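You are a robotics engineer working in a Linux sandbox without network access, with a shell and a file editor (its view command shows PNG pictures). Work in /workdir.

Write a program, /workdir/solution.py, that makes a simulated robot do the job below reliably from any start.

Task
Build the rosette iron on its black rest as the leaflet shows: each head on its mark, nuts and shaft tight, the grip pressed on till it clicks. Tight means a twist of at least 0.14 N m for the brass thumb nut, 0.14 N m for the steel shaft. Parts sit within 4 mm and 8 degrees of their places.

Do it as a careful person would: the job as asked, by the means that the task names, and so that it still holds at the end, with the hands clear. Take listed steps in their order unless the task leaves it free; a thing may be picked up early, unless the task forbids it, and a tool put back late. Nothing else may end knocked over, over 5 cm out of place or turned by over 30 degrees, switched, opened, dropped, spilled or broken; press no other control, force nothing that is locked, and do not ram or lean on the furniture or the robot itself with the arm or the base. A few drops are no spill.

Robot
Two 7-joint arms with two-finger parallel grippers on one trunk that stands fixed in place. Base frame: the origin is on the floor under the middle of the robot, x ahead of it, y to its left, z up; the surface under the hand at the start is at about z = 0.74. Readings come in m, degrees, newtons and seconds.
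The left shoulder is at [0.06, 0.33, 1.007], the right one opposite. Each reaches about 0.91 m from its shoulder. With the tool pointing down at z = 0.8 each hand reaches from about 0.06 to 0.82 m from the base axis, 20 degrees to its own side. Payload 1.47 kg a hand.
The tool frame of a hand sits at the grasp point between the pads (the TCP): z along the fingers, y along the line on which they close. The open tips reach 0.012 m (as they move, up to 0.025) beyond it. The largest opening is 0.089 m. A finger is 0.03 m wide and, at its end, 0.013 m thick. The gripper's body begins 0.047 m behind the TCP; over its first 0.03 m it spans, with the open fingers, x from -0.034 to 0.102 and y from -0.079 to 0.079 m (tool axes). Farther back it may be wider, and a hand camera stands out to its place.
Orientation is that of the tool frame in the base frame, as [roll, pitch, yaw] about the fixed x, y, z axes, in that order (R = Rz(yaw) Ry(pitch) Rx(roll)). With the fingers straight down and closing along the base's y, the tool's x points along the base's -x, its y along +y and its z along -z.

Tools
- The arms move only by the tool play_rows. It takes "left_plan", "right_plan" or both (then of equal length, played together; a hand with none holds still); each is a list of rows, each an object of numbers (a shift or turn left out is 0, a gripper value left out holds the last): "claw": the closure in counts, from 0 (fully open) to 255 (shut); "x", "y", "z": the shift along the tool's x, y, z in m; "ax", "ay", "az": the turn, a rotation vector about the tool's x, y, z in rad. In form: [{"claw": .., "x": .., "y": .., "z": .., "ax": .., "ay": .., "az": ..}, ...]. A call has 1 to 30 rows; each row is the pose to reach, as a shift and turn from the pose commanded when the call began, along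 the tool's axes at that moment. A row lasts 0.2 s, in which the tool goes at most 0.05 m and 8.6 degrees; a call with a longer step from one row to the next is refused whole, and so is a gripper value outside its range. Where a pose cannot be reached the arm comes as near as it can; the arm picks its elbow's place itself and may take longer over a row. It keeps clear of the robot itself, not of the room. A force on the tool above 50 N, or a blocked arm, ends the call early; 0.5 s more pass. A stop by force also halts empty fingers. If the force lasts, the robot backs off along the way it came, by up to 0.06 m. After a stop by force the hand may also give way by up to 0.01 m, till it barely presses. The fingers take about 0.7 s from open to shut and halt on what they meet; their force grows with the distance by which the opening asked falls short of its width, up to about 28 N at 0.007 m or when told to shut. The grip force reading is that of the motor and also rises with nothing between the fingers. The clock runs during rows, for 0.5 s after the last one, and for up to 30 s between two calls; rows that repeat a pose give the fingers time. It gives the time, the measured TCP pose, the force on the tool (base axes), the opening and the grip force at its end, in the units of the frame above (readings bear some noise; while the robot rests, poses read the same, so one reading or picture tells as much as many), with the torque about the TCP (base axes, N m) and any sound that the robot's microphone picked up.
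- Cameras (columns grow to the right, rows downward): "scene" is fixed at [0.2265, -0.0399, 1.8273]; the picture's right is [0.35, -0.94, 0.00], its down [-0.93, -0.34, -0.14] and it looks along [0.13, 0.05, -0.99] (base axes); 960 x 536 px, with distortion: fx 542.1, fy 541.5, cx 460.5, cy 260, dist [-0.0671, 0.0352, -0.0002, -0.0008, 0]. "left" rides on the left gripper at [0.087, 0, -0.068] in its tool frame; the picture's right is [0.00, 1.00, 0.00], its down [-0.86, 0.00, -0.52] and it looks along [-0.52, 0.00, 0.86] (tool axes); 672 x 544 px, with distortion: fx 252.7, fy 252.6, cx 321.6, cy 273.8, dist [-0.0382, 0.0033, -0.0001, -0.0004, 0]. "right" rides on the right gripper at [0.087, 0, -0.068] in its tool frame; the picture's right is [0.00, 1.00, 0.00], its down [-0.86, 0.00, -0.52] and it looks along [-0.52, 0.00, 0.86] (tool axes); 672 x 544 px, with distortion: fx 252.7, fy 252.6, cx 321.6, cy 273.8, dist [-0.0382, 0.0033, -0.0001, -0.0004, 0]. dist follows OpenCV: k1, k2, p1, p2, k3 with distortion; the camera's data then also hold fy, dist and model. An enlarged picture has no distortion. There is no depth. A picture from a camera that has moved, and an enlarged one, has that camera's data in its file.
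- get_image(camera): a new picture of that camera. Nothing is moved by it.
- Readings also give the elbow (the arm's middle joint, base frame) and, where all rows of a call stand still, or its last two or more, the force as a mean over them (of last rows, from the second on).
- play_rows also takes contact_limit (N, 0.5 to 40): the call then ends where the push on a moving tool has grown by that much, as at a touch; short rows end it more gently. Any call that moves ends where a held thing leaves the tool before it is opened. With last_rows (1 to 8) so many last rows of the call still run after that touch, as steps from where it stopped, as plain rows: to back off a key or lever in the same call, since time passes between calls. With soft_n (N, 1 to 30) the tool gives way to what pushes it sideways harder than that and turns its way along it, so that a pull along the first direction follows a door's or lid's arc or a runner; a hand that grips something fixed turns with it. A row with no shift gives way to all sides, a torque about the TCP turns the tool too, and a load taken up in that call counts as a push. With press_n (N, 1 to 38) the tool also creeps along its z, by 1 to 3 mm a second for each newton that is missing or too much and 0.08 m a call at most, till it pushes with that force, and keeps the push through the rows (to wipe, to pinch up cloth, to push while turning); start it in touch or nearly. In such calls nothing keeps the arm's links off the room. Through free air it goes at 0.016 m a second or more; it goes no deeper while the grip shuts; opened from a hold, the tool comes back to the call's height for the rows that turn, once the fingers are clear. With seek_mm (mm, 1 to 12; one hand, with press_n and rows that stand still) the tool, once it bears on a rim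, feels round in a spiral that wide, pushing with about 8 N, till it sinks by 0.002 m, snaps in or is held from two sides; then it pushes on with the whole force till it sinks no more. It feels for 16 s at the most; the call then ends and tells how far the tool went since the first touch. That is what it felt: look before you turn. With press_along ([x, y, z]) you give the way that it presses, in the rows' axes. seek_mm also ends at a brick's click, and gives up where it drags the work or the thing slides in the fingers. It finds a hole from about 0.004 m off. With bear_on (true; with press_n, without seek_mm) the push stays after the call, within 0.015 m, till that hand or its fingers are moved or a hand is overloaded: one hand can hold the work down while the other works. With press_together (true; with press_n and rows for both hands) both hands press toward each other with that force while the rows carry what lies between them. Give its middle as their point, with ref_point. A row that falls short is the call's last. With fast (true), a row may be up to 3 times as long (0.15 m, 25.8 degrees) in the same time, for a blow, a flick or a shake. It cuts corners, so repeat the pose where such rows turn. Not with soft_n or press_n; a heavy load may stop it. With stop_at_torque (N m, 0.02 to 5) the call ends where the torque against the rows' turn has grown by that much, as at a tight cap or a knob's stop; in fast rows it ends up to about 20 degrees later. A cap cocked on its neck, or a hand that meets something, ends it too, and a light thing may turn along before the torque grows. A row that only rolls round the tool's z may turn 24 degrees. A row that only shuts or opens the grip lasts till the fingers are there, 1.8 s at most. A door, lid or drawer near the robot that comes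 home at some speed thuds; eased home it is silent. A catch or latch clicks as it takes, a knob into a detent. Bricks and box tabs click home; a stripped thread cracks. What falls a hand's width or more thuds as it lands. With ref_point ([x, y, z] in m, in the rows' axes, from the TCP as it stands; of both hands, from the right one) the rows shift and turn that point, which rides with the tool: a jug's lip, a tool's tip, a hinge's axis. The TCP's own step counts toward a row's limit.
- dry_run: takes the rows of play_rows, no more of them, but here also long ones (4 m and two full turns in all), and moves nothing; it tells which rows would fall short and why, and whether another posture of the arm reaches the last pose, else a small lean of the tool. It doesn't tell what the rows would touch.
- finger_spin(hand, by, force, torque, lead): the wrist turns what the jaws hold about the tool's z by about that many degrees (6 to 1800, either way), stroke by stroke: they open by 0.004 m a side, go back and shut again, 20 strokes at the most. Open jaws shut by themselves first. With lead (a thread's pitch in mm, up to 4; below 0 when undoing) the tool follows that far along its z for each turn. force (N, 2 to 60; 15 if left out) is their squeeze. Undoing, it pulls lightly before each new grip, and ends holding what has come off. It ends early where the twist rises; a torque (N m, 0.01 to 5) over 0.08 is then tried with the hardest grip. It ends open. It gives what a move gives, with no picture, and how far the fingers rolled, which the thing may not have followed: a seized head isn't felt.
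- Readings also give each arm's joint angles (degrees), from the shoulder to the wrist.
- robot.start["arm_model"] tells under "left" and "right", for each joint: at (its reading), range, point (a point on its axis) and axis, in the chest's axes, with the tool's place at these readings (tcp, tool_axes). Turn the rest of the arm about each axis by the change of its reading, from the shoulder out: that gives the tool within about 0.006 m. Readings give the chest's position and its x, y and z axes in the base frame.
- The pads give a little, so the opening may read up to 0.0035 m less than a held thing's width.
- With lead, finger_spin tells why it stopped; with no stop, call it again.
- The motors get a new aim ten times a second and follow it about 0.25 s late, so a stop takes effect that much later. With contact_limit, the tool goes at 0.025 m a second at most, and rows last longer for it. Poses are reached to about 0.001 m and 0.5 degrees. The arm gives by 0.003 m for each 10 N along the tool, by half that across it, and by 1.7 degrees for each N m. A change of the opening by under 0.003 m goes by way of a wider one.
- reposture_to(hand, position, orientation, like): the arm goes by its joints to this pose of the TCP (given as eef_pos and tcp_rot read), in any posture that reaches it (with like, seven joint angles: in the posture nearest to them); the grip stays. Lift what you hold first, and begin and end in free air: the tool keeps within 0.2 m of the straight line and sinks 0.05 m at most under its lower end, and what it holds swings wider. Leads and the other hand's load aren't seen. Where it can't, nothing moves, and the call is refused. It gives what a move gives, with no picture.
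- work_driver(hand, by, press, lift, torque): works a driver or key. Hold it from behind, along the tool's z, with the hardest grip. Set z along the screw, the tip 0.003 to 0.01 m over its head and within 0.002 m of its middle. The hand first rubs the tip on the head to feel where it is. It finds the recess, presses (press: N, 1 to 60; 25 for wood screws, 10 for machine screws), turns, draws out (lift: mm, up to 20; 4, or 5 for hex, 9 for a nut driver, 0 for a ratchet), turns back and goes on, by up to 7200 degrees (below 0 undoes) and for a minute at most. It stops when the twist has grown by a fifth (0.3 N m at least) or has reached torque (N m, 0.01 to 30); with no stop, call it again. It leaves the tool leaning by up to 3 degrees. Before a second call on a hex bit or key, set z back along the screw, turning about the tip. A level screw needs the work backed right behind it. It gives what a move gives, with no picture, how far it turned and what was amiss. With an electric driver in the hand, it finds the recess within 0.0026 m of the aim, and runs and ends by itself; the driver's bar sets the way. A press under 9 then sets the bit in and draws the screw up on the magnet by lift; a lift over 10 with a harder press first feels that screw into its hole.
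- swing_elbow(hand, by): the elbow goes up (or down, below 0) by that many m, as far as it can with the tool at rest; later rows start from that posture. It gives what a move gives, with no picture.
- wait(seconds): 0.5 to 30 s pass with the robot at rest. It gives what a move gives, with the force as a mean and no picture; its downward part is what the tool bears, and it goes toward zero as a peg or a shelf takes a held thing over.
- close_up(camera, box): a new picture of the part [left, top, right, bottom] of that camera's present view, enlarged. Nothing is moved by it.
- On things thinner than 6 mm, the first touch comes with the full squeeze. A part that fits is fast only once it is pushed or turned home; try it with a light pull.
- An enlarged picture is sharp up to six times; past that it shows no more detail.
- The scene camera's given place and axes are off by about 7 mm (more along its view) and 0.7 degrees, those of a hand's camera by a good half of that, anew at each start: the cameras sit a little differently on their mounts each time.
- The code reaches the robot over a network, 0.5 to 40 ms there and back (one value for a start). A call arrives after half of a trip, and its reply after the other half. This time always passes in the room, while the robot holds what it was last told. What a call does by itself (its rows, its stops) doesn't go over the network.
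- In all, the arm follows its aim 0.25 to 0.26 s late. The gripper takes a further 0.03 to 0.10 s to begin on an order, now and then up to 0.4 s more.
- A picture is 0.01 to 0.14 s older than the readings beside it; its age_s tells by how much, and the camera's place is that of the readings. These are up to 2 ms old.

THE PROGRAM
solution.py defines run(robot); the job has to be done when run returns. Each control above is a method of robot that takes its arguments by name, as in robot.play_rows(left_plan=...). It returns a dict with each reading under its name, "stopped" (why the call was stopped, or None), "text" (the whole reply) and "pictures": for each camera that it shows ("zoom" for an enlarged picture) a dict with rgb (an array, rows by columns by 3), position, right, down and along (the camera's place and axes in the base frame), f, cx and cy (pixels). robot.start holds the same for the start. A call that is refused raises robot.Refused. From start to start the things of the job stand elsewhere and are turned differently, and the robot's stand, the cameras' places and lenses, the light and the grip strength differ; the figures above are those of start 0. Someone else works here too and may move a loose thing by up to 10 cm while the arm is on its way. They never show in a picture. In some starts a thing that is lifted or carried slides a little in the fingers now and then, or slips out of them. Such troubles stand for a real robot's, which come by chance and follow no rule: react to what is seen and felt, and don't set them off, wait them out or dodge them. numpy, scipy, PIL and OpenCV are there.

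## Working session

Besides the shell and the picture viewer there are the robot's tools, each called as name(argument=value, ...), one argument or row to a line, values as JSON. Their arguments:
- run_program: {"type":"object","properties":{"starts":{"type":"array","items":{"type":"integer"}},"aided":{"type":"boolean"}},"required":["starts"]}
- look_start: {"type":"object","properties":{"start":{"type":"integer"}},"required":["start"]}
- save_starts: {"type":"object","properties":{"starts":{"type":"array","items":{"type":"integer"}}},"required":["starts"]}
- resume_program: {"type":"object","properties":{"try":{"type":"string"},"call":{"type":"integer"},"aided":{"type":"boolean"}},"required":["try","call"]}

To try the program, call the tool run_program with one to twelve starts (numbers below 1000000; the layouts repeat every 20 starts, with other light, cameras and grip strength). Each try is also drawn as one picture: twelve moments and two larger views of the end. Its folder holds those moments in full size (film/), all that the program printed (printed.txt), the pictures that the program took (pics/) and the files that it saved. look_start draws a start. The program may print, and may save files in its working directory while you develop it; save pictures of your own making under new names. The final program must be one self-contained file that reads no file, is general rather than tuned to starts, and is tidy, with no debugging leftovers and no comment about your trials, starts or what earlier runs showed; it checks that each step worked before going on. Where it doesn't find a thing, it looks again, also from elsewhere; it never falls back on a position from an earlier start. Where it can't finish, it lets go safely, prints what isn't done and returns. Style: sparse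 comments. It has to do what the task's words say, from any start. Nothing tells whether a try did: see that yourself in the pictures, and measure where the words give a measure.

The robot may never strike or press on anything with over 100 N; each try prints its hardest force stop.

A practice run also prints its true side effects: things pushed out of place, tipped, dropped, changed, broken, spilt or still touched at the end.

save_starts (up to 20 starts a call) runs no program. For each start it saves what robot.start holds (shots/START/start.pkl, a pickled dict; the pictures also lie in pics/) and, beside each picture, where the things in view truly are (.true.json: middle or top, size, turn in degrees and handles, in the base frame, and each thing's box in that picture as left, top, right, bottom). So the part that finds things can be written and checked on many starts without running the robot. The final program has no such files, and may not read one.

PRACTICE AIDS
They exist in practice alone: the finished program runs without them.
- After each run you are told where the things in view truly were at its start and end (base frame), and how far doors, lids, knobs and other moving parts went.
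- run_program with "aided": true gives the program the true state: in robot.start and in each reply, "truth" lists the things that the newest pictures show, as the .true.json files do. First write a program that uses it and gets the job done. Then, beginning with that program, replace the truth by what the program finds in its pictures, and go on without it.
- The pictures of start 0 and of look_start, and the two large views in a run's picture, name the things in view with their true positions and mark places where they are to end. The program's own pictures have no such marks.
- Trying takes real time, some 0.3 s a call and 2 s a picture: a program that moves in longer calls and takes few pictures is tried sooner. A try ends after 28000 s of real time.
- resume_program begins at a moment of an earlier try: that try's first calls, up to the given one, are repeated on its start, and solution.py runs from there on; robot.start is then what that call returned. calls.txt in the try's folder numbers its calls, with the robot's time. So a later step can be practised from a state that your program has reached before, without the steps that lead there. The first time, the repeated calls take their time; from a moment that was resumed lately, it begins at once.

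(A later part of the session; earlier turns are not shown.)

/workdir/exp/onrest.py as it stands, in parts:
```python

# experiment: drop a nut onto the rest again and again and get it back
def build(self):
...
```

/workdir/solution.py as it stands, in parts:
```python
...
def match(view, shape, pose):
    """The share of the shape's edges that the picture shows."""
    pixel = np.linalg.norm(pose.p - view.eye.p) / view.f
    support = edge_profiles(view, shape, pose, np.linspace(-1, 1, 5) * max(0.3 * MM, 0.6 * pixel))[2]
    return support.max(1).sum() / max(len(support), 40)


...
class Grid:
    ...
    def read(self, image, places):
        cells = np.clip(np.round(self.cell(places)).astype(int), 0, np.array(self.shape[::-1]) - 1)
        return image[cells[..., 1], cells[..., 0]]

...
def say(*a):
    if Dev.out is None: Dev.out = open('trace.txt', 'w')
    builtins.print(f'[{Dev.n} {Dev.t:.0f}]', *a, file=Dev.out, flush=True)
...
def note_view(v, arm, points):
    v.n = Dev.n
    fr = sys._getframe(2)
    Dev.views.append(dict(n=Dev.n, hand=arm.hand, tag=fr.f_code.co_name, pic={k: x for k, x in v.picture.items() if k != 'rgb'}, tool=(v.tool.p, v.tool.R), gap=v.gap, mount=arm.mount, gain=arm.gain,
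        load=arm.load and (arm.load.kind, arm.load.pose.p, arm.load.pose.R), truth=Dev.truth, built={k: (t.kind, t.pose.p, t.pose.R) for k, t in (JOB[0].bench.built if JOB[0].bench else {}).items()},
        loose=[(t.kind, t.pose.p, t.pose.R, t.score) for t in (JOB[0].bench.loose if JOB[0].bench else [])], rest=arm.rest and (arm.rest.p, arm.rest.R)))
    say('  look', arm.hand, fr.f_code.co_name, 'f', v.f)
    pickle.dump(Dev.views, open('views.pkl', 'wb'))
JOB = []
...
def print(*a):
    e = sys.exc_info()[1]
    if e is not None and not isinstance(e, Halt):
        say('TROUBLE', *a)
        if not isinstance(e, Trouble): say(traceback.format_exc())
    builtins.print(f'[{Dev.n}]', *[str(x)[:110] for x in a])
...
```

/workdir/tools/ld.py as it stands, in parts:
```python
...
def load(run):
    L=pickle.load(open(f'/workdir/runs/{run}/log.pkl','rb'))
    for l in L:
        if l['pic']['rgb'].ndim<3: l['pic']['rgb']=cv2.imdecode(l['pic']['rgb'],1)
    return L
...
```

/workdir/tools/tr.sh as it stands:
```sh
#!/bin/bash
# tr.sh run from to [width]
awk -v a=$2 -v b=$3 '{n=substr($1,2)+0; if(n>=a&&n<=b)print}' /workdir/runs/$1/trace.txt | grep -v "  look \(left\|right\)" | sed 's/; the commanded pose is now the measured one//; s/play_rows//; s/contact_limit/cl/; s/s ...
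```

run_program(
  starts=[73,74,78,79,77,22,26,43,59,64],
  aided=true,
)

```text
start 73: the program ran to its end; ended at 949 s after 453 calls; force stops 0; side effects: none; picture: runs/027_start73/film.png
truly, at the start (base frame, m): star head middle [0.262, 0.116, 0.773], turned 82.0 degrees; heart head middle [0.574, -0.009, 0.773], turned -142.0 degrees; wheel head middle [0.317, 0.277, 0.778], turned 175.0 degrees; flower head middle [0.459, 0.114, 0.778], turned 70.0 degrees; steel cross middle [0.461, -0.265, 0.763], turned 81.0 degrees; copper splash guard middle [0.534, -0.451, 0.753], turned 139.0 degrees; brass thumb nut middle [0.284, 0.043, 0.746], turned -131.0 degrees; brass thumb nut middle [0.572, -0.174, 0.746], turned 97.0 degrees; brass thumb nut middle [0.348, -0.437, 0.754], turned 46.0 degrees; brass thumb nut middle [0.267, -0.296, 0.746], turned -154.0 degrees; steel shaft middle [0.545, -0.328, 0.799], turned -90.0 degrees; wooden grip middle [0.358, -0.357, 0.79], turned 75.0 degrees; green silicone mat middle [0.399, 0.195, 0.742], turned -84.0 degrees; green drying board middle [0.445, -0.34, 0.759], turned -90.0 degrees; black iron rest middle [0.4, -0.06, 0.746], turned -90.0 degrees; yellow mould pin middle [0.496, -0.555, 0.78], turned -90.0 degrees
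truly, at the end (base frame, m): star head middle [0.359, -0.02, 0.782], turned 55.0 degrees; heart head middle [0.355, -0.101, 0.782], turned -90.0 degrees; wheel head middle [0.44, -0.1, 0.782], turned 134.0 degrees; flower head middle [0.441, -0.02, 0.782], turned 89.0 degrees; steel cross middle [0.401, -0.061, 0.81], turned 89.0 degrees; copper splash guard middle [0.4, -0.061, 0.866], turned -161.0 degrees; brass thumb nut middle [0.361, -0.021, 0.805], turned -135.0 degrees; brass thumb nut middle [0.441, -0.02, 0.805], turned 79.0 degrees; brass thumb nut middle [0.44, -0.1, 0.805], turned 94.0 degrees; brass thumb nut middle [0.36, -0.101, 0.805], turned -147.0 degrees; steel shaft middle [0.401, -0.061, 0.864], turned -45.0 degrees; wooden grip middle [0.401, -0.061, 0.914], turned 119.0 degrees; yellow mould pin middle [0.496, -0.555, 0.78], turned -90.0 degrees; short mould wall middle [0.422, -0.575, 0.779], turned -90.0 degrees; yellow mould pin middle [0.496, -0.605, 0.78], turned -90.0 degrees; yellow mould pin middle [0.496, -0.655, 0.78], turned -90.0 degrees
[453] The iron is built.
[453] t 948.7 calls 453 cpu 114

start 74: the program ran to its end; ended at 984 s after 557 calls; force stops 0; side effects: none; picture: runs/027_start74/film.png
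truly, at the start (base frame, m): star head middle [0.659, 0.193, 0.773], turned -45.0 degrees; heart head middle [0.54, 0.26, 0.777], turned 100.0 degrees; wheel head middle [0.399, 0.411, 0.778], turned 77.0 degrees; flower head middle [0.363, 0.217, 0.773], turned 101.0 degrees; steel cross middle [0.557, -0.081, 0.763], turned 178.0 degrees; copper splash guard middle [0.616, -0.321, 0.745], turned 145.0 degrees; brass thumb nut middle [0.677, -0.025, 0.746], turned -105.0 degrees; brass thumb nut middle [0.467, -0.312, 0.746], turned 22.0 degrees; brass thumb nut middle [0.596, -0.224, 0.754], turned 132.0 degrees; brass thumb nut middle [0.383, 0.003, 0.746], turned 100.0 degrees; steel shaft middle [0.635, -0.143, 0.799], turned -90.0 degrees; wooden grip middle [0.658, 0.048, 0.782], turned 140.0 degrees; green drying board middle [0.535, -0.155, 0.759], turned -90.0 degrees; black iron rest middle [0.5, 0.09, 0.746], turned -90.0 degrees; green silicone mat middle [0.507, 0.362, 0.742], turned -87.0 degrees; iron leaflet middle [0.842, 0.008, 0.873], turned -93.0 degrees
truly, at the end (base frame, m): star head middle [0.464, 0.131, 0.782], turned -91.0 degrees; heart head middle [0.454, 0.049, 0.782], turned -90.0 degrees; wheel head middle [0.54, 0.05, 0.782], turned 45.0 degrees; flower head middle [0.541, 0.13, 0.782], turned 89.0 degrees; steel cross middle [0.5, 0.089, 0.81], turned 179.0 degrees; copper splash guard middle [0.616, -0.321, 0.745], turned 145.0 degrees; brass thumb nut middle [0.54, 0.05, 0.805], turned -86.0 degrees; brass thumb nut middle [0.541, 0.13, 0.805], turned 34.0 degrees; brass thumb nut middle [0.461, 0.131, 0.805], turned -145.0 degrees; brass thumb nut middle [0.211, -0.012, 0.052], turned -34.0 degrees; steel shaft middle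 [0.635, -0.143, 0.799], turned -90.0 degrees; wooden grip middle [0.658, 0.048, 0.782], turned 140.0 degrees; long mould wall middle [0.42, -0.48, 0.779], turned -90.0 degrees; short mould wall middle [0.522, -0.425, 0.779], turned -90.0 degrees; long mould wall middle [0.47, -0.48, 0.779], turned -90.0 degrees; yellow mould pin middle [0.596, -0.405, 0.78], turned -90.0 degrees
[186] a nut on the star head: the nut slipped
[209] a nut on the star head: the nut slipped
[486] a nut on the heart head: the nut was not found
[554] a nut on the heart head: the nut was not found
[557] Not done: a nut on the heart head; the nut on the heart head tight; the shaft on the cross; the shaft tight; t
[557] t 983.6 calls 557 cpu 119

start 78: the program ran to its end; ended at 1020 s after 492 calls; force stops 0; side effects: none; picture: runs/027_start78/film.png
truly, at the start (base frame, m): star head middle [0.316, 0.136, 0.778], turned -73.0 degrees; heart head middle [0.449, 0.328, 0.773], turned -1.0 degrees; wheel head middle [0.596, 0.232, 0.773], turned 72.0 degrees; flower head middle [0.562, 0.06, 0.773], turned 91.0 degrees; steel cross middle [0.481, -0.227, 0.763], turned 102.0 degrees; copper splash guard middle [0.617, -0.416, 0.75], turned 85.0 degrees; brass thumb nut middle [0.562, -0.01, 0.746], turned 105.0 degrees; brass thumb nut middle [0.346, -0.419, 0.754], turned 104.0 degrees; brass thumb nut middle [0.624, -0.347, 0.749], turned -66.0 degrees; brass thumb nut middle [0.392, -0.412, 0.754], turned 149.0 degrees; steel shaft middle [0.574, -0.289, 0.799], turned -89.0 degrees; wooden grip middle [0.464, -0.381, 0.79], turned -173.0 degrees; green silicone mat middle [0.385, 0.154, 0.742], turned -100.0 degrees; black iron rest middle [0.4, -0.06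, 0.746], turned -90.0 degrees; green drying board middle [0.474, -0.303, 0.759], turned -89.0 degrees; iron leaflet middle [0.753, -0.088, 0.873], turned -96.0 degrees
truly, at the end (base frame, m): star head middle [0.364, -0.019, 0.782], turned -90.0 degrees; heart head middle [0.355, -0.098, 0.782], turned -92.0 degrees; wheel head middle [0.441, -0.099, 0.782], turned 46.0 degrees; flower head middle [0.44, -0.02, 0.782], turned 91.0 degrees; steel cross middle [0.4, -0.06, 0.81], turned 90.0 degrees; copper splash guard middle [0.401, -0.06, 0.866], turned 134.0 degrees; brass thumb nut middle [0.44, -0.02, 0.805], turned 83.0 degrees; brass thumb nut middle [0.362, -0.019, 0.805], turned 175.0 degrees; brass thumb nut middle [0.36, -0.099, 0.805], turned 17.0 degrees; brass thumb nut middle [0.441, -0.099, 0.805], turned -152.0 degrees; steel shaft middle [0.4, -0.06, 0.864], turned -37.0 degrees; wooden grip middle [0.4, -0.06, 0.914], turned -127.0 degrees; yellow mould pin middle [0.496, -0.555, 0.78], turned -90.0 degrees; short mould wall middle [0.422, -0.575, 0.779], turned -90.0 degrees; yellow mould pin middle [0.496, -0.605, 0.78], turned -90.0 degrees; yellow mould pin middle [0.496, -0.655, 0.78], turned -90.0 degrees
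[74] the wheel head on its mark: the wheel is not where it was
[492] The iron is built.
[492] t 1020.0 calls 492 cpu 112

start 79: the program ran to its end; ended at 1135 s after 595 calls; force stops 0; side effects: none; picture: runs/027_start79/film.png
truly, at the start (base frame, m): star head middle [0.416, 0.263, 0.778], turned -104.0 degrees; heart head middle [0.514, 0.233, 0.773], turned 161.0 degrees; wheel head middle [0.366, 0.482, 0.777], turned 130.0 degrees; flower head middle [0.561, 0.143, 0.773], turned 161.0 degrees; steel cross middle [0.356, -0.283, 0.762], turned 84.0 degrees; copper splash guard middle [0.45, -0.083, 0.753], turned -47.0 degrees; brass thumb nut middle [0.565, 0.07, 0.746], turned -22.0 degrees; brass thumb nut middle [0.569, -0.006, 0.746], turned 86.0 degrees; brass thumb nut middle [0.281, 0.041, 0.746], turned 169.0 degrees; brass thumb nut middle [0.582, -0.119, 0.75], turned 53.0 degrees; steel shaft middle [0.535, -0.143, 0.799], turned -90.0 degrees; wooden grip middle [0.517, 0.069, 0.782], turned -70.0 degrees; green silicone mat middle [0.417, 0.354, 0.742], turned -109.0 degrees; green drying board middle [0.435, -0.155, 0.759], turned -90.0 degrees; black iron rest middle [0.4, 0.09, 0.746], turned -90.0 degrees; yellow mould pin middle [0.496, -0.406, 0.78], turned -90.0 degrees
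truly, at the end (base frame, m): star head middle [0.364, 0.131, 0.782], turned -89.0 degrees; heart head middle [0.356, 0.051, 0.782], turned -90.0 degrees; wheel head middle [0.441, 0.051, 0.782], turned 90.0 degrees; flower head middle [0.44, 0.13, 0.782], turned 149.0 degrees; steel cross middle [0.401, 0.09, 0.81], turned 90.0 degrees; copper splash guard middle [0.402, 0.091, 0.866], turned -16.0 degrees; brass thumb nut middle [0.44, 0.13, 0.805], turned -41.0 degrees; brass thumb nut middle [0.441, 0.051, 0.805], turned 85.0 degrees; brass thumb nut middle [0.362, 0.13, 0.805], turned -161.0 degrees; brass thumb nut middle [0.361, 0.051, 0.805], turned 58.0 degrees; steel shaft middle [0.401, 0.09, 0.864], turned -47.0 degrees; wooden grip middle [0.401, 0.09, 0.914], turned -55.0 degrees; yellow mould pin middle [0.496, -0.406, 0.78], turned -90.0 degrees; short mould wall middle [0.422, -0.425, 0.779], turned -90.0 degrees; yellow mould pin middle [0.496, -0.455, 0.78], turned -90.0 degrees; yellow mould pin middle [0.496, -0.505, 0.78], turned -90.0 degrees
[81] the flower head on its mark: the flower is not where it was
[595] The iron is built.
[595] t 1134.8 calls 595 cpu 122

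start 77: the program ran to its end; ended at 932 s after 508 calls; force stops 0; side effects: none; picture: runs/027_start77/film.png
truly, at the start (base frame, m): star head middle [0.606, -0.048, 0.773], turned 174.0 degrees; heart head middle [0.398, 0.381, 0.773], turned -45.0 degrees; wheel head middle [0.631, 0.116, 0.773], turned 155.0 degrees; flower head middle [0.498, 0.25, 0.778], turned -14.0 degrees; steel cross middle [0.469, -0.193, 0.763], turned 54.0 degrees; copper splash guard middle [0.645, -0.36, 0.75], turned -79.0 degrees; brass thumb nut middle [0.613, -0.184, 0.754], turned 133.0 degrees; brass thumb nut middle [0.457, -0.429, 0.746], turned 81.0 degrees; brass thumb nut middle [0.348, -0.2, 0.754], turned -31.0 degrees; brass thumb nut middle [0.413, -0.3, 0.754], turned 77.0 degrees; steel shaft middle [0.585, -0.243, 0.799], turned -90.0 degrees; wooden grip middle [0.337, 0.052, 0.782], turned 103.0 degrees; green drying board middle [0.485, -0.255, 0.759], turned -90.0 degrees; green silicone mat middle [0.449, 0.187, 0.742], turned -91.0 degrees; yellow mould pin middle [0.546, -0.505, 0.78], turned -90.0 degrees; black iron rest middle [0.45, -0.01, 0.746], turned -90.0 degrees
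truly, at the end (base frame, m): star head middle [0.41, 0.026, 0.782], turned -162.0 degrees; heart head middle [0.404, -0.05, 0.782], turned -90.0 degrees; wheel head middle [0.49, -0.049, 0.782], turned 134.0 degrees; flower head middle [0.49, 0.03, 0.782], turned -31.0 degrees; steel cross middle [0.45, -0.01, 0.81], turned 90.0 degrees; copper splash guard middle [0.645, -0.36, 0.75], turned -79.0 degrees; brass thumb nut middle [0.409, 0.029, 0.805], turned 135.0 degrees; brass thumb nut middle [0.49, -0.049, 0.805], turned 102.0 degrees; brass thumb nut middle [0.079, -0.143, 0.052], turned -114.0 degrees; brass thumb nut middle [0.49, 0.03, 0.805], turned 89.0 degrees; steel shaft middle [0.585, -0.243, 0.799], turned -90.0 degrees; wooden grip middle [0.337, 0.052, 0.782], turned 103.0 degrees; short mould wall middle [0.472, -0.525, 0.779], turned -90.0 degrees; yellow mould pin middle [0.546, -0.505, 0.78], turned -90.0 degrees; long mould wall middle [0.42, -0.58, 0.779], turned -90.0 degrees; yellow mould pin middle [0.546, -0.555, 0.78], turned -90.0 degrees
[230] a nut on the star head: the nut slipped
[430] a nut on the heart head: the nut was not found
[507] a nut on the heart head: the nut was not found
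[508] Not done: a nut on the heart head; the nut on the heart head tight; the shaft on the cross; the shaft tight; t
[508] t 932.1 calls 508 cpu 125

start 22: the program ran to its end; ended at 976 s after 480 calls; force stops 0; side effects: none; picture: runs/027_start22/film.png
truly, at the start (base frame, m): star head middle [0.624, 0.121, 0.773], turned 179.0 degrees; heart head middle [0.48, 0.347, 0.778], turned 112.0 degrees; wheel head middle [0.472, 0.196, 0.778], turned -47.0 degrees; flower head middle [0.626, 0.229, 0.773], turned -113.0 degrees; steel cross middle [0.483, -0.293, 0.763], turned -77.0 degrees; copper splash guard middle [0.63, -0.056, 0.745], turned 54.0 degrees; brass thumb nut middle [0.454, 0.116, 0.746], turned -141.0 degrees; brass thumb nut middle [0.527, -0.4, 0.754], turned -41.0 degrees; brass thumb nut middle [0.515, -0.122, 0.746], turned 115.0 degrees; brass thumb nut middle [0.636, -0.358, 0.754], turned -40.0 degrees; steel shaft middle [0.587, -0.256, 0.799], turned -77.0 degrees; wooden grip middle [0.595, 0.034, 0.782], turned -45.0 degrees; green silicone mat middle [0.461, 0.263, 0.742], turned -90.0 degrees; black iron rest middle [0.45, -0.01, 0.746], turned -90.0 degrees; green drying board middle [0.492, -0.291, 0.759], turned -77.0 degrees; yellow mould pin middle [0.546, -0.505, 0.78], turned -90.0 degrees
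truly, at the end (base frame, m): star head middle [0.408, 0.029, 0.782], turned 125.0 degrees; heart head middle [0.405, -0.048, 0.782], turned -91.0 degrees; wheel head middle [0.491, -0.049, 0.782], turned -45.0 degrees; flower head middle [0.49, 0.03, 0.782], turned -90.0 degrees; steel cross middle [0.45, -0.01, 0.81], turned -90.0 degrees; copper splash guard middle [0.45, -0.009, 0.866], turned 66.0 degrees; brass thumb nut middle [0.49, 0.03, 0.805], turned 170.0 degrees; brass thumb nut middle [0.41, -0.048, 0.805], turned 11.0 degrees; brass thumb nut middle [0.41, 0.031, 0.805], turned 106.0 degrees; brass thumb nut middle [0.491, -0.049, 0.805], turned -28.0 degrees; steel shaft middle [0.45, -0.01, 0.864], turned -30.0 degrees; wooden grip middle [0.45, -0.01, 0.914], turned -61.0 degrees; short mould wall middle [0.472, -0.525, 0.779], turned -90.0 degrees; yellow mould pin middle [0.546, -0.505, 0.78], turned -90.0 degrees; long mould wall middle [0.42, -0.58, 0.779], turned -90.0 degrees; yellow mould pin middle [0.546, -0.555, 0.78], turned -90.0 degrees
[378] the shaft on the cross: the shaft slipped
[480] The iron is built.
[480] t 976.1 calls 480 cpu 106

start 26: the program ran to its end; ended at 1021 s after 515 calls; force stops 0; side effects: none; picture: runs/027_start26/film.png
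truly, at the start (base frame, m): star head middle [0.476, 0.278, 0.778], turned -155.0 degrees; heart head middle [0.364, 0.297, 0.778], turned 35.0 degrees; wheel head middle [0.277, 0.281, 0.777], turned 67.0 degrees; flower head middle [0.535, 0.05, 0.773], turned -144.0 degrees; steel cross middle [0.382, -0.196, 0.763], turned 154.0 degrees; copper splash guard middle [0.586, -0.347, 0.749], turned 10.0 degrees; brass thumb nut middle [0.527, -0.426, 0.746], turned 77.0 degrees; brass thumb nut middle [0.582, -0.071, 0.746], turned -124.0 degrees; brass thumb nut middle [0.431, -0.418, 0.746], turned -16.0 degrees; brass thumb nut middle [0.347, -0.408, 0.746], turned 81.0 degrees; steel shaft middle [0.52, -0.219, 0.799], turned -86.0 degrees; wooden grip middle [0.431, 0.143, 0.787], turned -42.0 degrees; black iron rest middle [0.4, -0.01, 0.746], turned -90.0 degrees; yellow mould pin middle [0.496, -0.506, 0.78], turned -90.0 degrees; green silicone mat middle [0.389, 0.233, 0.742], turned -85.0 degrees; yellow mould pin middle [0.496, -0.555, 0.78], turned -90.0 degrees
truly, at the end (base frame, m): star head middle [0.359, 0.027, 0.782], turned 128.0 degrees; heart head middle [0.358, -0.05, 0.782], turned -89.0 degrees; wheel head middle [0.441, -0.05, 0.782], turned 45.0 degrees; flower head middle [0.441, 0.03, 0.782], turned -150.0 degrees; steel cross middle [0.401, -0.01, 0.81], turned -179.0 degrees; copper splash guard middle [0.402, -0.011, 0.866], turned 10.0 degrees; brass thumb nut middle [0.363, -0.05, 0.805], turned 123.0 degrees; brass thumb nut middle [0.361, 0.029, 0.805], turned -153.0 degrees; brass thumb nut middle [0.441, 0.03, 0.805], turned 16.0 degrees; brass thumb nut middle [0.441, -0.05, 0.805], turned 115.0 degrees; steel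 shaft middle [0.401, -0.01, 0.864], turned -50.0 degrees; wooden grip middle [0.401, -0.01, 0.914], turned -73.0 degrees; yellow mould pin middle [0.496, -0.506, 0.78], turned -90.0 degrees; short mould wall middle [0.422, -0.525, 0.779], turned -90.0 degrees; yellow mould pin middle [0.496, -0.555, 0.78], turned -90.0 degrees; yellow mould pin middle [0.496, -0.605, 0.78], turned -90.0 degrees
[283] a nut on the heart head: the fingers missed the nut
[467] the guard on the shaft: the guard slipped
[515] The iron is built.
[515] t 1021.1 calls 515 cpu 118

start 43: the program ran to its end; ended at 1106 s after 573 calls; force stops 0; side effects: none; picture: runs/027_start43/film.png
truly, at the start (base frame, m): star head middle [0.466, 0.361, 0.778], turned 46.0 degrees; heart head middle [0.66, 0.415, 0.773], turned -162.0 degrees; wheel head middle [0.492, 0.528, 0.773], turned 123.0 degrees; flower head middle [0.348, 0.302, 0.776], turned 116.0 degrees; steel cross middle [0.475, -0.105, 0.763], turned -90.0 degrees; copper splash guard middle [0.529, -0.269, 0.745], turned 41.0 degrees; brass thumb nut middle [0.372, 0.023, 0.75], turned -178.0 degrees; brass thumb nut middle [0.429, -0.183, 0.754], turned -179.0 degrees; brass thumb nut middle [0.551, -0.185, 0.754], turned -32.0 degrees; brass thumb nut middle [0.667, -0.176, 0.746], turned -91.0 degrees; steel shaft middle [0.585, -0.093, 0.799], turned -90.0 degrees; wooden grip middle [0.587, 0.108, 0.782], turned 126.0 degrees; green drying board middle [0.485, -0.105, 0.759], turned -90.0 degrees; green silicone mat middle [0.486, 0.352, 0.742], turned -102.0 degrees; black iron rest middle [0.45, 0.14, 0.746], turned -90.0 degrees; iron leaflet middle [0.785, 0.112, 0.873], turned -85.0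 degrees
truly, at the end (base frame, m): star head middle [0.412, 0.183, 0.782], turned -21.0 degrees; heart head middle [0.406, 0.101, 0.782], turned -93.0 degrees; wheel head middle [0.49, 0.1, 0.782], turned 88.0 degrees; flower head middle [0.492, 0.179, 0.782], turned 89.0 degrees; steel cross middle [0.451, 0.139, 0.81], turned -90.0 degrees; copper splash guard middle [0.451, 0.139, 0.866], turned 70.0 degrees; brass thumb nut middle [0.492, 0.179, 0.805], turned -50.0 degrees; brass thumb nut middle [0.411, 0.101, 0.805], turned -143.0 degrees; brass thumb nut middle [0.49, 0.1, 0.805], turned -38.0 degrees; brass thumb nut middle [0.411, 0.18, 0.805], turned -75.0 degrees; steel shaft middle [0.451, 0.139, 0.864], turned -60.0 degrees; wooden grip middle [0.451, 0.139, 0.914], turned 111.0 degrees; short mould wall middle [0.472, -0.375, 0.779], turned -90.0 degrees; yellow mould pin middle [0.546, -0.356, 0.78], turned -90.0 degrees; long mould wall middle [0.42, -0.43, 0.779], turned -90.0 degrees; yellow mould pin middle [0.546, -0.405, 0.78], turned -90.0 degrees
[573] The iron is built.
[573] t 1106.0 calls 573 cpu 98

start 59: the program ran to its end; ended at 937 s after 440 calls; force stops 0; side effects: none; picture: runs/027_start59/film.png
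truly, at the start (base frame, m): star head middle [0.416, 0.263, 0.778], turned -104.0 degrees; heart head middle [0.514, 0.233, 0.773], turned 161.0 degrees; wheel head middle [0.366, 0.482, 0.777], turned 130.0 degrees; flower head middle [0.561, 0.143, 0.773], turned 161.0 degrees; steel cross middle [0.356, -0.283, 0.762], turned 84.0 degrees; copper splash guard middle [0.45, -0.083, 0.753], turned -47.0 degrees; brass thumb nut middle [0.565, 0.07, 0.746], turned -22.0 degrees; brass thumb nut middle [0.569, -0.006, 0.746], turned 86.0 degrees; brass thumb nut middle [0.281, 0.041, 0.746], turned 169.0 degrees; brass thumb nut middle [0.582, -0.119, 0.75], turned 53.0 degrees; steel shaft middle [0.535, -0.143, 0.799], turned -90.0 degrees; wooden grip middle [0.517, 0.069, 0.782], turned -70.0 degrees; green drying board middle [0.435, -0.155, 0.759], turned -90.0 degrees; green silicone mat middle [0.417, 0.354, 0.742], turned -109.0 degrees; black iron rest middle [0.4, 0.09, 0.746], turned -90.0 degrees; yellow mould pin middle [0.496, -0.406, 0.78], turned -90.0 degrees
truly, at the end (base frame, m): star head middle [0.364, 0.13, 0.782], turned -91.0 degrees; heart head middle [0.357, 0.05, 0.782], turned -90.0 degrees; wheel head middle [0.441, 0.051, 0.782], turned 88.0 degrees; flower head middle [0.441, 0.131, 0.782], turned 149.0 degrees; steel cross middle [0.402, 0.09, 0.81], turned 90.0 degrees; copper splash guard middle [0.402, 0.09, 0.866], turned -16.0 degrees; brass thumb nut middle [0.362, 0.13, 0.805], turned -70.0 degrees; brass thumb nut middle [0.362, 0.05, 0.805], turned 72.0 degrees; brass thumb nut middle [0.441, 0.131, 0.805], turned 175.0 degrees; brass thumb nut middle [0.441, 0.051, 0.805], turned 75.0 degrees; steel shaft middle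 [0.402, 0.09, 0.864], turned -37.0 degrees; wooden grip middle [0.402, 0.09, 0.914], turned -57.0 degrees; yellow mould pin middle [0.496, -0.406, 0.78], turned -90.0 degrees; short mould wall middle [0.422, -0.425, 0.779], turned -90.0 degrees; yellow mould pin middle [0.496, -0.455, 0.78], turned -90.0 degrees; yellow mould pin middle [0.496, -0.505, 0.78], turned -90.0 degrees
[440] The iron is built.
[440] t 937.0 calls 440 cpu 109

start 64: the program ran to its end; ended at 1430 s after 744 calls; force stops 0; side effects: none; picture: runs/027_start64/film.png
truly, at the start (base frame, m): star head middle [0.624, 0.196, 0.773], turned 14.0 degrees; heart head middle [0.6, 0.067, 0.773], turned -81.0 degrees; wheel head middle [0.479, 0.279, 0.778], turned 101.0 degrees; flower head middle [0.443, 0.394, 0.773], turned 30.0 degrees; steel cross middle [0.508, -0.29, 0.763], turned 87.0 degrees; copper splash guard middle [0.372, -0.248, 0.753], turned -76.0 degrees; brass thumb nut middle [0.338, -0.112, 0.746], turned 22.0 degrees; brass thumb nut middle [0.631, -0.356, 0.75], turned 91.0 degrees; brass thumb nut middle [0.677, -0.273, 0.746], turned -118.0 degrees; brass thumb nut middle [0.426, -0.407, 0.746], turned 140.0 degrees; steel shaft middle [0.585, -0.243, 0.799], turned -90.0 degrees; wooden grip middle [0.421, -0.332, 0.79], turned -155.0 degrees; green silicone mat middle [0.443, 0.216, 0.742], turned -91.0 degrees; green drying board middle [0.485, -0.255, 0.759], turned -90.0 degrees; black iron rest middle [0.45, -0.01, 0.746], turned -90.0 degrees
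truly, at the end (base frame, m): star head middle [0.413, 0.033, 0.782], turned -19.0 degrees; heart head middle [0.408, -0.049, 0.782], turned -91.0 degrees; wheel head middle [0.491, -0.049, 0.782], turned 89.0 degrees; flower head middle [0.491, 0.03, 0.782], turned -30.0 degrees; steel cross middle [0.451, -0.01, 0.81], turned 90.0 degrees; copper splash guard middle [0.451, -0.01, 0.866], turned -61.0 degrees; brass thumb nut middle [0.491, 0.03, 0.805], turned 45.0 degrees; brass thumb nut middle [0.413, -0.049, 0.805], turned 23.0 degrees; brass thumb nut middle [0.412, 0.031, 0.805], turned -156.0 degrees; brass thumb nut middle [0.491, -0.049, 0.805], turned 166.0 degrees; steel shaft middle [0.451, -0.01, 0.864], turned -50.0 degrees; wooden grip middle [0.451, -0.01, 0.914], turned -126.0 degrees; short mould wall middle [0.472, -0.525, 0.779], turned -90.0 degrees; yellow mould pin middle [0.546, -0.505, 0.78], turned -90.0 degrees; long mould wall middle [0.42, -0.58, 0.779], turned -90.0 degrees; yellow mould pin middle [0.546, -0.555, 0.78], turned -90.0 degrees
[210] the cross on the studs: the cross slipped
[330] a nut on the star head: the nut slipped
[345] a nut on the star head: the fingers met something beside the nut
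[501] a nut on the heart head: the nut slipped
[634] the shaft on the cross: the shaft slipped
[744] The iron is built.
[744] t 1430.2 calls 744 cpu 238
```

```bash
cd /workdir; tools/tr.sh 027_start74 180 232 200 | grep -v "^\[[0-9 ]*\] stock"; echo; tools/tr.sh 027_start77 224 250 200 | grep -v "^\[[0-9 ]*\] stock"
```

```text
[180 289] l 3 [383.1 3.6 814.6] [180.0, 0.0, 45.0] F [0.3, 0.7, 0.8] Mz 0.02 gap 0.0363 q [22, 13, 23, 130, -8, 38, 96] 
[181 289] measure nut [382.9 3.1 740.1] yaw -19.9 tilt 0.0 score 0.53 ERR [-0.1 0.1 0.1] tyaw -0.0 ttilt 0
[182 297] l 13 [382.5 2.1 813.3] [-179.9, 0.1, -4.7] F [0.1, -0.6, 0.1] Mz 0.04 gap 0.0363 q [20, 13, 25, 130, -9, 39, 48] 
[184 300] l 12 {'cl': 4} [380.9 1.7 765.4] [-179.9, 0.1, -4.7] F [0.1, 0.1, -0.3] Mz 0.0 gap 0.0363 q [22, 20, 22, 131, -15, 32, 52] 
[185 301] l 1 [380.9 1.7 765.5] [-179.9, 0.1, -4.7] F [0.7, 0.3, 1.4] Mz -0.03 gap 0.0202 q [22, 20, 22, 131, -15, 32, 52] 
[185 301] picked left nut [ 1.9 -0. 25.4] yaw 15.2 tilt 179.9 lean 0
[186 304] l 11 [455.5 131. 871.6] [179.7, 0.3, 0.2] F [0.0, -0.1, -0.6] Mz -0.01 gap 0.0 q [9, 3, 18, 131, -1, 47, 27] heard: thud, thud | stop 11 : the held thing left the tool
[186 304] TROUBLE a nut on the star head: the nut slipped
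[187 305] l 1 [455.4 130.9 871.8] [179.7, 0.2, 0.2] F [0.2, 0.8, 0.4] Mz -0.02 gap 0.0 q [9, 2, 18, 131, -1, 47, 27] 
[188 306] l 5 [455.7 89.4 952. ] [179.7, 0.2, 0.2] F [0.0, 0.2, -0.2] Mz 0.03 gap 0.0 q [11, 0, 20, 120, 0, 61, 31] 
[189 308] l 3 [455.8 89.5 951.8] [179.7, 0.3, 0.2] F [0.0, 0.2, -0.2] Mz 0.0 gap 0.0 q [11, 0, 20, 120, 0, 61, 31] 
[190 309] l 3 [458.7 89.1 951.9] [-179.8, 0.0, 0.2] F [-0.3, 0.7, 0.5] Mz 0.02 gap 0.0 q [11, 0, 20, 119, 0, 61, 32] 
[191 309] LOST nut truth [([0.677, -0.025, 0.746], 0), ([0.467, -0.312, 0.746], 0), ([0.596, -0.224, 0.754], 0), ([0.211, -0.012, 0.052], 180)] known [([0.674, -0.026, 0.75], 0, np.float64(2.0)), ([0.
[192 311] l 6 [ 363.5 14.9 1014.1] [-179.8, -0.2, 0.3] F [-0.1, -0.2, 0.0] Mz 0.02 gap 0.0 q [18, -9, 27, 118, 4, 70, 43] 
[193 312] l 3 [ 363.5 14.9 1013.9] [-179.8, -0.2, 0.3] F [0.4, 0.3, -1.4] Mz 0.01 gap 0.0 q [18, -9, 27, 118, 4, 70, 43] 
[194 312] LOST nut truth [([0.677, -0.025, 0.746], 0), ([0.467, -0.312, 0.746], 0), ([0.596, -0.224, 0.754], 0), ([0.211, -0.012, 0.052], 180)] known [([0.674, -0.026, 0.75], 0, np.float64(2.0)), ([0.
[195 314] l 6 [ 429.4 128.1 1013.6] [-179.8, -0.1, 0.3] F [-0.4, -0.1, 0.0] Mz 0.0 gap 0.0 q [11, -11, 16, 121, 3, 70, 26] 
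[196 316] l 3 [ 429.3 128. 1013.7] [-179.8, -0.2, 0.3] F [-0.7, -0.2, -0.4] Mz 0.02 gap 0.0 q [11, -11, 16, 121, 3, 70, 26] 
[197 317] l 3 [ 427.7 130.8 1013.7] [179.7, 0.0, 0.2] F [-0.2, 0.4, 0.0] Mz -0.01 gap 0.0 q [11, -12, 16, 121, 4, 70, 26] 
[198 317] LOST nut truth [([0.677, -0.025, 0.746], 0), ([0.467, -0.312, 0.746], 0), ([0.596, -0.224, 0.754], 0), ([0.211, -0.012, 0.052], 180)] known [([0.674, -0.026, 0.75], 0, np.float64(2.0)), ([0.
[198 317] STEP place star nut
[199 320] l 10 [ 422.7 428.5 1039.1] [179.9, 0.1, 0.0] F [-0.3, 0.3, -0.3] Mz -0.02 gap 0.0 q [-3, -20, -10, 125, -4, 75, -12] 
[200 321] l 3 [ 422.7 428.2 1039.1] [179.9, 0.1, 0.0] F [-0.5, -0.3, 0.0] Mz -0.03 gap 0.0 q [-3, -20, -10, 125, -4, 75, -12] 
[201 322] l 3 [ 419.9 427. 1040. ] [179.9, 0.1, 0.0] F [-0.3, 0.8, 0.1] Mz -0.01 gap 0.0 q [-3, -21, -10, 125, -4, 75, -12] 
[202 325] r 8 [ 560.2 -243.2 952.1] [179.7, -0.1, 30.1] F [-0.1, 0.0, 0.3] Mz 0.0 gap 0.0885 q [-15, 9, 27, 110, -5, 62, -17] 
[204 328] r 7 [ 595. -223.8 814.8] [-179.9, -0.3, 30.0] F [0.2, -0.5, -0.5] Mz -0.01 gap 0.0356 q [-10, 27, 23, 110, -14, 46, -9] 
[205 328] measure nut [ 595.5 -223.5 747.7] yaw -0.0 tilt 0.0 score 0.56 ERR [-0.5 0.5 -0.3] tyaw 0.0 ttilt 0
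[206 333] r 3 [ 596.1 -223.5 814.8] [-179.9, -0.3, 30.0] F [-0.4, -0.2, 0.2] Mz 0.04 gap 0.0356 q [-10, 27, 23, 109, -14, 46, -9] 
[207 336] r 11 {'cl': 4} [ 595.4 -223.2 776.6] [-179.9, -0.3, 30.0] F [-0.4, -0.1, 0.3] Mz -0.02 gap 0.0356 q [-8, 31, 21, 110, -16, 41, -8] 
[208 337] r 1 [ 595.4 -223.2 776.9] [179.8, 0.2, 30.0] F [-0.5, -0.2, 0.2] Mz 0.02 gap 0.0204 q [-8, 32, 21, 110, -17, 42, -8] 
[208 337] picked right nut [ 0. -0. 29.2] yaw 30.0 tilt 179.8 lean 0
[209 340] r 17 [520.9 -33.9 908.3] [-179.7, 0.5, 46.0] F [-0.5, 2.2, -2.2] Mz 0.0 gap 0.0 q [3, 21, 34, 103, -13, 60, -4] heard: thud | stop 11 : the held thing left the tool
[209 340] TROUBLE a nut on the star head: the nut slipped
[210 340] r 1 [522. -37. 910.1] [180.0, 0.4, 45.7] F [1.6, -0.4, -0.2] Mz 0.01 gap 0.0 q [3, 21, 34, 103, -13, 60, -4] 
[211 342] r 5 [472.5 58.8 951.3] [179.6, 0.1, 45.7] F [-0.2, 0.9, 0.8] Mz -0.02 gap 0.0 q [14, 23, 36, 94, -15, 68, 7] 
[212 343] r 3 [472.4 58.8 951.3] [179.6, 0.1, 45.8] F [0.0, 0.2, 1.0] Mz -0.02 gap 0.0 q [14, 23, 36, 94, -15, 68, 7] 
[213 343] LOST nut truth [([0.677, -0.025, 0.746], 0), ([0.467, -0.312, 0.746], 0), ([0.576, -0.173, 0.754], 0), ([0.211, -0.012, 0.052], 180)] known [([0.674, -0.026, 0.75], 0, np.float64(2.0)), ([0.
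[214 346] r 10 [ 567.9 -230.1 1013.6] [179.8, -0.1, 45.9] F [0.1, -0.5, -0.2] Mz 0.02 gap 0.0 q [-12, 8, 25, 100, -4, 72, -32] 
[215 348] r 3 [ 567.9 -229.9 1013.6] [179.8, -0.1, 45.9] F [0.4, 0.1, 0.1] Mz 0.02 gap 0.0 q [-12, 8, 25, 100, -4, 72, -32] 
[216 349] r 3 [ 567.7 -225. 1012.7] [179.8, -0.2, 45.9] F [0.3, 0.1, -0.5] Mz 0.01 gap 0.0 q [-12, 8, 25, 100, -4, 72, -31] 
[217 349] LOST nut truth [([0.677, -0.025, 0.746], 0), ([0.467, -0.312, 0.746], 0), ([0.576, -0.173, 0.754], 0), ([0.211, -0.012, 0.052], 180)] known [([0.674, -0.026, 0.75], 0, np.float64(2.0)), ([0.
[217 349] STEP place star nut
[218 353] r 13 [ 586.8 -177. 977. ] [-179.8, 0.0, -56.4] F [-0.4, 0.1, -0.4] Mz -0.02 gap 0.0 q [2, 15, 16, 97, -4, 68, 76] 
[219 356] r 12 [ 603.6 -140.9 951.4] [179.7, 0.0, -135.0] F [-0.5, 0.3, -0.2] Mz 0.02 gap 0.0 q [11, 21, 10, 92, -4, 67, 156] 
[220 357] r 3 [ 603.5 -141. 951.4] [179.7, 0.0, -135.0] F [0.3, -0.1, -0.1] Mz 0.01 gap 0.0 q [11, 21, 10, 92, -4, 67, 156] 
[222 360] r 6 [ 576.1 -170.7 815.1] [-180.0, 0.0, -135.1] F [0.8, -1.4, 1.2] Mz 0.02 gap 0.0362 q [10, 25, 7, 111, -4, 45, 155] 
[223 360] measure nut [ 575.3 -172.6 747.6] yaw 0.4 tilt 0.0 score 0.44 ERR [-0.7 0.4 -0.4] tyaw 0.0 ttilt 0
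[224 367] r 3 [ 575.5 -172. 815.3] [180.0, 0.0, -134.5] F [0.8, 0.0, 0.0] Mz 0.0 gap 0.0362 q [10, 24, 7, 111, -4, 44, 155] 
[225 370] r 11 {'cl': 4} [ 574.3 -171.4 773.9] [180.0, 0.0, -134.5] F [-0.3, 0.2, -0.5] Mz -0.02 gap 0.0362 q [9, 29, 9, 112, -7, 39, 156] 
[226 370] r 1 [ 574.4 -171.6 774.1] [180.0, 0.0, -134.5] F [0.4, 0.5, -0.2] Mz 0.02 gap 0.0213 q [9, 29, 9, 112, -7, 39, 156] 
[226 370] picked right nut [ 0.1 0. 26.5] yaw -134.9 tilt 180.0 lean 0
[227 375] r 18 [459.7 130.8 874.9] [-179.9, -0.2, -45.0] F [-0.4, -0.3, -0.5] Mz -0.03 gap 0.0213 q [27, 35, 28, 88, -18, 61, 105] 
[228 375] prior [ 0.1 0. 26.5] yaw -134.9 tilt 180.0
[228 375] hold nut [ 0.3 0. 26.2] yaw -134.9 tilt 179.7 score 1.63 ERR [-0.7 0.2 -0.3] tyaw -0.0 ttilt 0
[228 375] locate star True [459.4 130.3 748.8] yaw -0.1 tilt 0.1 score 0.28 ERR [-2.6 0.3 -0.2] tyaw 0.1 ttilt 0
[228 375] insert at [459.4 130.3 798.9] yaw 90.0 tilt 0.0
[229 376] r 3 [459.3 131. 875. ] [179.9, 0.3, -45.0] F [0.1, 0.4, -0.7] Mz 0.03 gap 0.0213 q [27, 35, 28, 88, -18, 62, 105] 
[230 381] r 25 {'cl': 3} [459.7 131.5 840.8] [-179.8, 0.5, -45.0] F [0.6, 0.6, 0.6] Mz 0.0 gap 0.0213 q [28, 37, 27, 90, -19, 57, 105] stop 20 : TOUCH got
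[231 383] r 8 {'cl': 4} [459.2 131.4 830.7] [-179.7, 0.5, -45.0] F [-0.1, -0.6, -1.0] Mz -0.02 gap 0.0213 q [28, 38, 27, 91, -19, 56, 106] stop 7 : TOUCH got
[231 383] inserted nut 5.6
[232 384] r 1 [459.1 131.4 830.7] [-179.7, 0.5, -45.0] F [0.2, -0.2, -0.2] Mz -0.05 gap 0.0333 q [28, 38, 27, 91, -19, 56, 106] 

[224 412] l 7 [ 349.8 -198.9 814.5] [-179.9, -0.2, -149.8] F [0.0, 0.1, 0.7] Mz -0.04 gap 0.0357 q [35, 40, 32, 93, -25, 54, -74] 
[225 414] l 3 [ 349.9 -199. 814.7] [-179.9, -0.2, -149.8] F [-0.5, 0.2, 0.3] Mz 0.01 gap 0.0357 q [35, 40, 32, 93, -25, 54, -74] 
[226 414] measure nut [ 347. -199.9 747.4] yaw 0.0 tilt 0.0 score 0.42 ERR [-1. 0.1 -0.6] tyaw -0.0 ttilt 0
[227 420] l 3 [ 348.5 -199.5 814.7] [179.9, 0.2, -149.8] F [-0.6, -0.2, 0.6] Mz 0.03 gap 0.0357 q [36, 40, 32, 93, -25, 55, -73] 
[228 423] l 11 {'cl': 4} [ 347.2 -200.2 775.2] [179.9, 0.2, -149.8] F [-0.7, -0.7, 0.0] Mz -0.06 gap 0.0357 q [37, 44, 30, 93, -27, 51, -72] 
[229 424] l 1 [ 347.1 -200.3 775.2] [179.9, 0.2, -149.8] F [0.0, -1.1, -0.2] Mz -0.02 gap 0.0214 q [37, 44, 30, 93, -27, 51, -72] 
[229 424] picked left nut [-0. -0.1 27.8] yaw -149.8 tilt 179.8 lean 0
[230 426] l 12 [390.2 -41.8 889.9] [-179.7, 0.1, -129.3] F [2.3, 1.5, -0.6] Mz 0.01 gap 0.0002 q [16, 12, 34, 118, -9, 52, -74] heard: thud, thud | stop 9 : the held thing left the tool
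[230 426] TROUBLE a nut on the star head: the nut slipped
[231 427] l 1 [387.1 -45.8 889.5] [-179.7, 0.1, -129.8] F [-0.4, 0.9, 0.3] Mz -0.02 gap 0.0002 q [16, 12, 34, 118, -9, 52, -74] 
[232 429] l 6 [471.9 17.5 952.2] [180.0, -0.1, -129.5] F [0.9, -0.3, -0.2] Mz 0.01 gap 0.0002 q [9, 11, 30, 108, -6, 63, -88] 
[233 430] l 3 [471.8 17.5 952.1] [180.0, 0.0, -129.5] F [-0.1, -0.2, 0.2] Mz 0.01 gap 0.0002 q [9, 11, 30, 108, -6, 63, -88] 
[234 431] l 3 [475.5 22.5 952.1] [180.0, -0.1, -129.5] F [-0.2, -0.3, 0.0] Mz 0.0 gap 0.0002 q [9, 11, 30, 108, -6, 63, -89] 
[235 431] LOST nut truth [([0.613, -0.184, 0.754], 0), ([0.457, -0.429, 0.746], 0), ([0.079, -0.143, 0.052], 0)] known [([0.614, -0.184, 0.75], 0, np.float64(2.0)), ([0.456, -0.426, 0.75], 0, np.float
[236 434] l 8 [ 369.9 -161.7 1013.2] [180.0, 0.0, -129.5] F [0.3, 0.5, -0.1] Mz -0.01 gap 0.0002 q [30, 25, 36, 82, -14, 78, -63] 
[237 434] LOST nut truth [([0.613, -0.184, 0.754], 0), ([0.457, -0.429, 0.746], 0), ([0.079, -0.143, 0.052], 0)] known [([0.614, -0.184, 0.75], 0, np.float64(2.0)), ([0.456, -0.426, 0.75], 0, np.float
[238 436] l 6 [ 410.1 -18.4 1012.2] [180.0, -0.1, -129.5] F [-0.3, -1.2, -0.6] Mz 0.0 gap 0.0002 q [13, 4, 33, 106, -2, 71, -83] 
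[239 436] LOST nut truth [([0.613, -0.184, 0.754], 0), ([0.457, -0.429, 0.746], 0), ([0.079, -0.143, 0.052], 0)] known [([0.614, -0.184, 0.75], 0, np.float64(2.0)), ([0.456, -0.426, 0.75], 0, np.float
[239 436] STEP place star nut
[240 441] l 18 [ 419.6 332.6 1040.9] [179.8, 0.0, 0.0] F [-1.5, -0.8, -0.8] Mz 0.0 gap 0.0002 q [-16, -24, 13, 127, 6, 76, -6] 
[241 448] r 11 [ 585.1 -215.5 952.3] [-179.7, 0.0, 44.9] F [-0.4, -1.1, 0.4] Mz 0.0 gap 0.0334 q [-10, 15, 24, 102, -6, 64, -28] 
[242 449] r 3 [ 585.1 -215.5 952.2] [-179.7, 0.0, 44.9] F [-0.6, -0.2, -0.1] Mz -0.03 gap 0.0334 q [-10, 15, 24, 102, -6, 64, -28] 
[243 450] r 3 [ 584.1 -212.7 953.4] [179.8, -0.2, 44.9] F [0.4, 0.1, -0.1] Mz 0.03 gap 0.0334 q [-9, 14, 24, 103, -7, 64, -28] 
[245 456] r 6 [ 614.2 -182.3 817. ] [179.9, -6.0, 29.9] F [-0.5, -0.3, 0.0] Mz 0.01 gap 0.0356 q [-4, 28, 20, 109, -12, 39, -8] 
[246 456] measure nut [ 612.7 -183.6 748.1] yaw 40.4 tilt 0.0 score 0.57 ERR [-0.3 0.4 0.1] tyaw 0.0 ttilt 0
[247 464] r 4 [ 621.9 -176.7 816.7] [179.7, -0.2, 40.2] F [-0.6, -0.3, 0.8] Mz -0.01 gap 0.0356 q [-2, 33, 20, 100, -15, 50, -16] 
[248 467] r 11 {'cl': 4} [ 622.5 -176. 776. ] [-179.9, 0.0, 40.5] F [0.3, -0.4, -0.4] Mz 0.04 gap 0.0356 q [-2, 38, 20, 100, -17, 46, -14] 
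[249 468] r 1 [ 622.5 -176.1 775.9] [-179.9, 0.0, 40.5] F [0.0, 0.5, -0.4] Mz 0.0 gap 0.0211 q [-2, 38, 20, 100, -17, 46, -14] 
[249 468] picked right nut [-12.3 0.5 27.8] yaw 0.1 tilt 180.0 lean 0
[250 472] r 15 [414. 41.8 877.3] [-179.9, 0.1, 60.1] F [-0.5, 0.1, -0.3] Mz -0.02 gap 0.0211 q [14, 17, 35, 114, -12, 52, -5] 
```

```bash
cd /workdir; cat > tools/slips.py <<'E'
import sys,re,glob,pickle,numpy as np
np.set_printoptions(precision=0,suppress=True)
for f in sorted(glob.glob('/workdir/runs/0*/trace.txt')):
    run=f.split('/')[-2]
    if int(run[:3])<int(sys.argv[1]): continue
    src=open(f.replace('trace.txt','solution.py')).read()
    if 'experiment' in src: continue
    L=open(f).read().split('\n')
    if not any('slipped' in l for l in L): continue
    V=pickle.load(open(f.replace('trace.txt','views.pkl'),'rb'))
    m=re.search(r'CAL .*?\] \[.*?\] \[\s*([-\d.]+)\s+([-\d.]+)',"\n".join(L)); rest=np.array([float(m[1]),float(m[2]),740])
    for i,l in enumerate(L):
        m=re.match(r'\[(\d+) \d+\] TROUBLE .*the (\w+) slipped',l)
        if not m: continue
        n,kind=int(m[1]),m[2]
        pk=[int(re.match(r'\[(\d+)',x)[1]) for x in L[:i] if ' picked ' in x][-1]
        bef=[v for v in V if v['n']<pk][-1]; 
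        tcp=bef['tool'][0]
        T=[t for t in bef['truth'] if kind in t['name']]
        if not T: print(run,kind,'no truth'); continue
        t0=min(T,key=lambda t:np.linalg.norm(np.array(t['centre'][:2])-tcp[:2]))
        others=[t['centre'] for v in V if v['n']<pk for t in v['truth'] if kind in t['name']]
        new=None
        for v in V:
            if v['n']>n and new is None:
                for t in v['truth']:
                    if kind in t['name'] and min(np.linalg.norm(np.subtract(t['centre'],o)) for o in others)>0.004 and abs(t['centre'][2]-0.805)>0.003: new=t
        a=np.array(t0['centre'])*1e3-rest
        b=np.array(new['centre'])*1e3-rest if new else None
        print(run,n,f'{kind:6}','calls after pick',n-pk,'from',a,'to',b,'tilt',new and new['tilt'],'d',None if b is None else round(np.hypot(*(b-a)[:2])), re.search(r'stop\w* (in row )?(\d+)',L[i-1]) and re.search(r'stop\w* (in row )?(\d+)',L[i-1])[2])
E
timeout 500 python3 tools/slips.py 14
```

```text
022_start63 113 cross  calls after pick 1 from [  26. -245.   23.] to [  0.   0. 121.] tilt 1 d 246 9
022_start77 505 guard  calls after pick 1 from [  38. -319.   13.] to [  11. -311.   13.] tilt 180 d 28 21
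024_start63 112 cross  calls after pick 1 from [  26. -245.   23.] to [  2.  -1. 124.] tilt 0 d 245 7
024_start77 158 nut    calls after pick 1 from [ -36. -291.   14.] to [  9. -69.  18.] tilt 29 d 227 12
024_start80 445 guard  calls after pick 1 from [  73. -355.   13.] to [  24. -114.   10.] tilt 11 d 246 17
027_start22 378 shaft  calls after pick 1 from [ 137. -246.   59.] to [  66. -126.   51.] tilt 0 d 140 13
027_start26 467 guard  calls after pick 1 from [ 186. -337.    9.] to [ 192. -325.    9.] tilt 9 d 13 11
027_start64 210 cross  calls after pick 1 from [  58. -281.   23.] to [  38. -184.   23.] tilt 0 d 99 12
027_start64 330 nut    calls after pick 2 from [ 227. -264.    6.] to [  92. -109.    6.] tilt 0 d 206 4
027_start64 501 nut    calls after pick 1 from [ 242. -367.    6.] to [ 151. -254.   14.] tilt 180 d 145 14
027_start64 634 shaft  calls after pick 1 from [ 135. -234.   59.] to [ 142. -234.   59.] tilt 0 d 7 8
027_start74 186 nut    calls after pick 1 from [-116.  -87.    6.] to [-288. -102. -688.] tilt 180 d 173 11
027_start74 209 nut    calls after pick 1 from [  97. -314.   14.] to [  77. -263.   14.] tilt 0 d 55 11
027_start77 230 nut    calls after pick 1 from [-101. -191.   14.] to [-370. -134. -688.] tilt 0 d 275 9
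```

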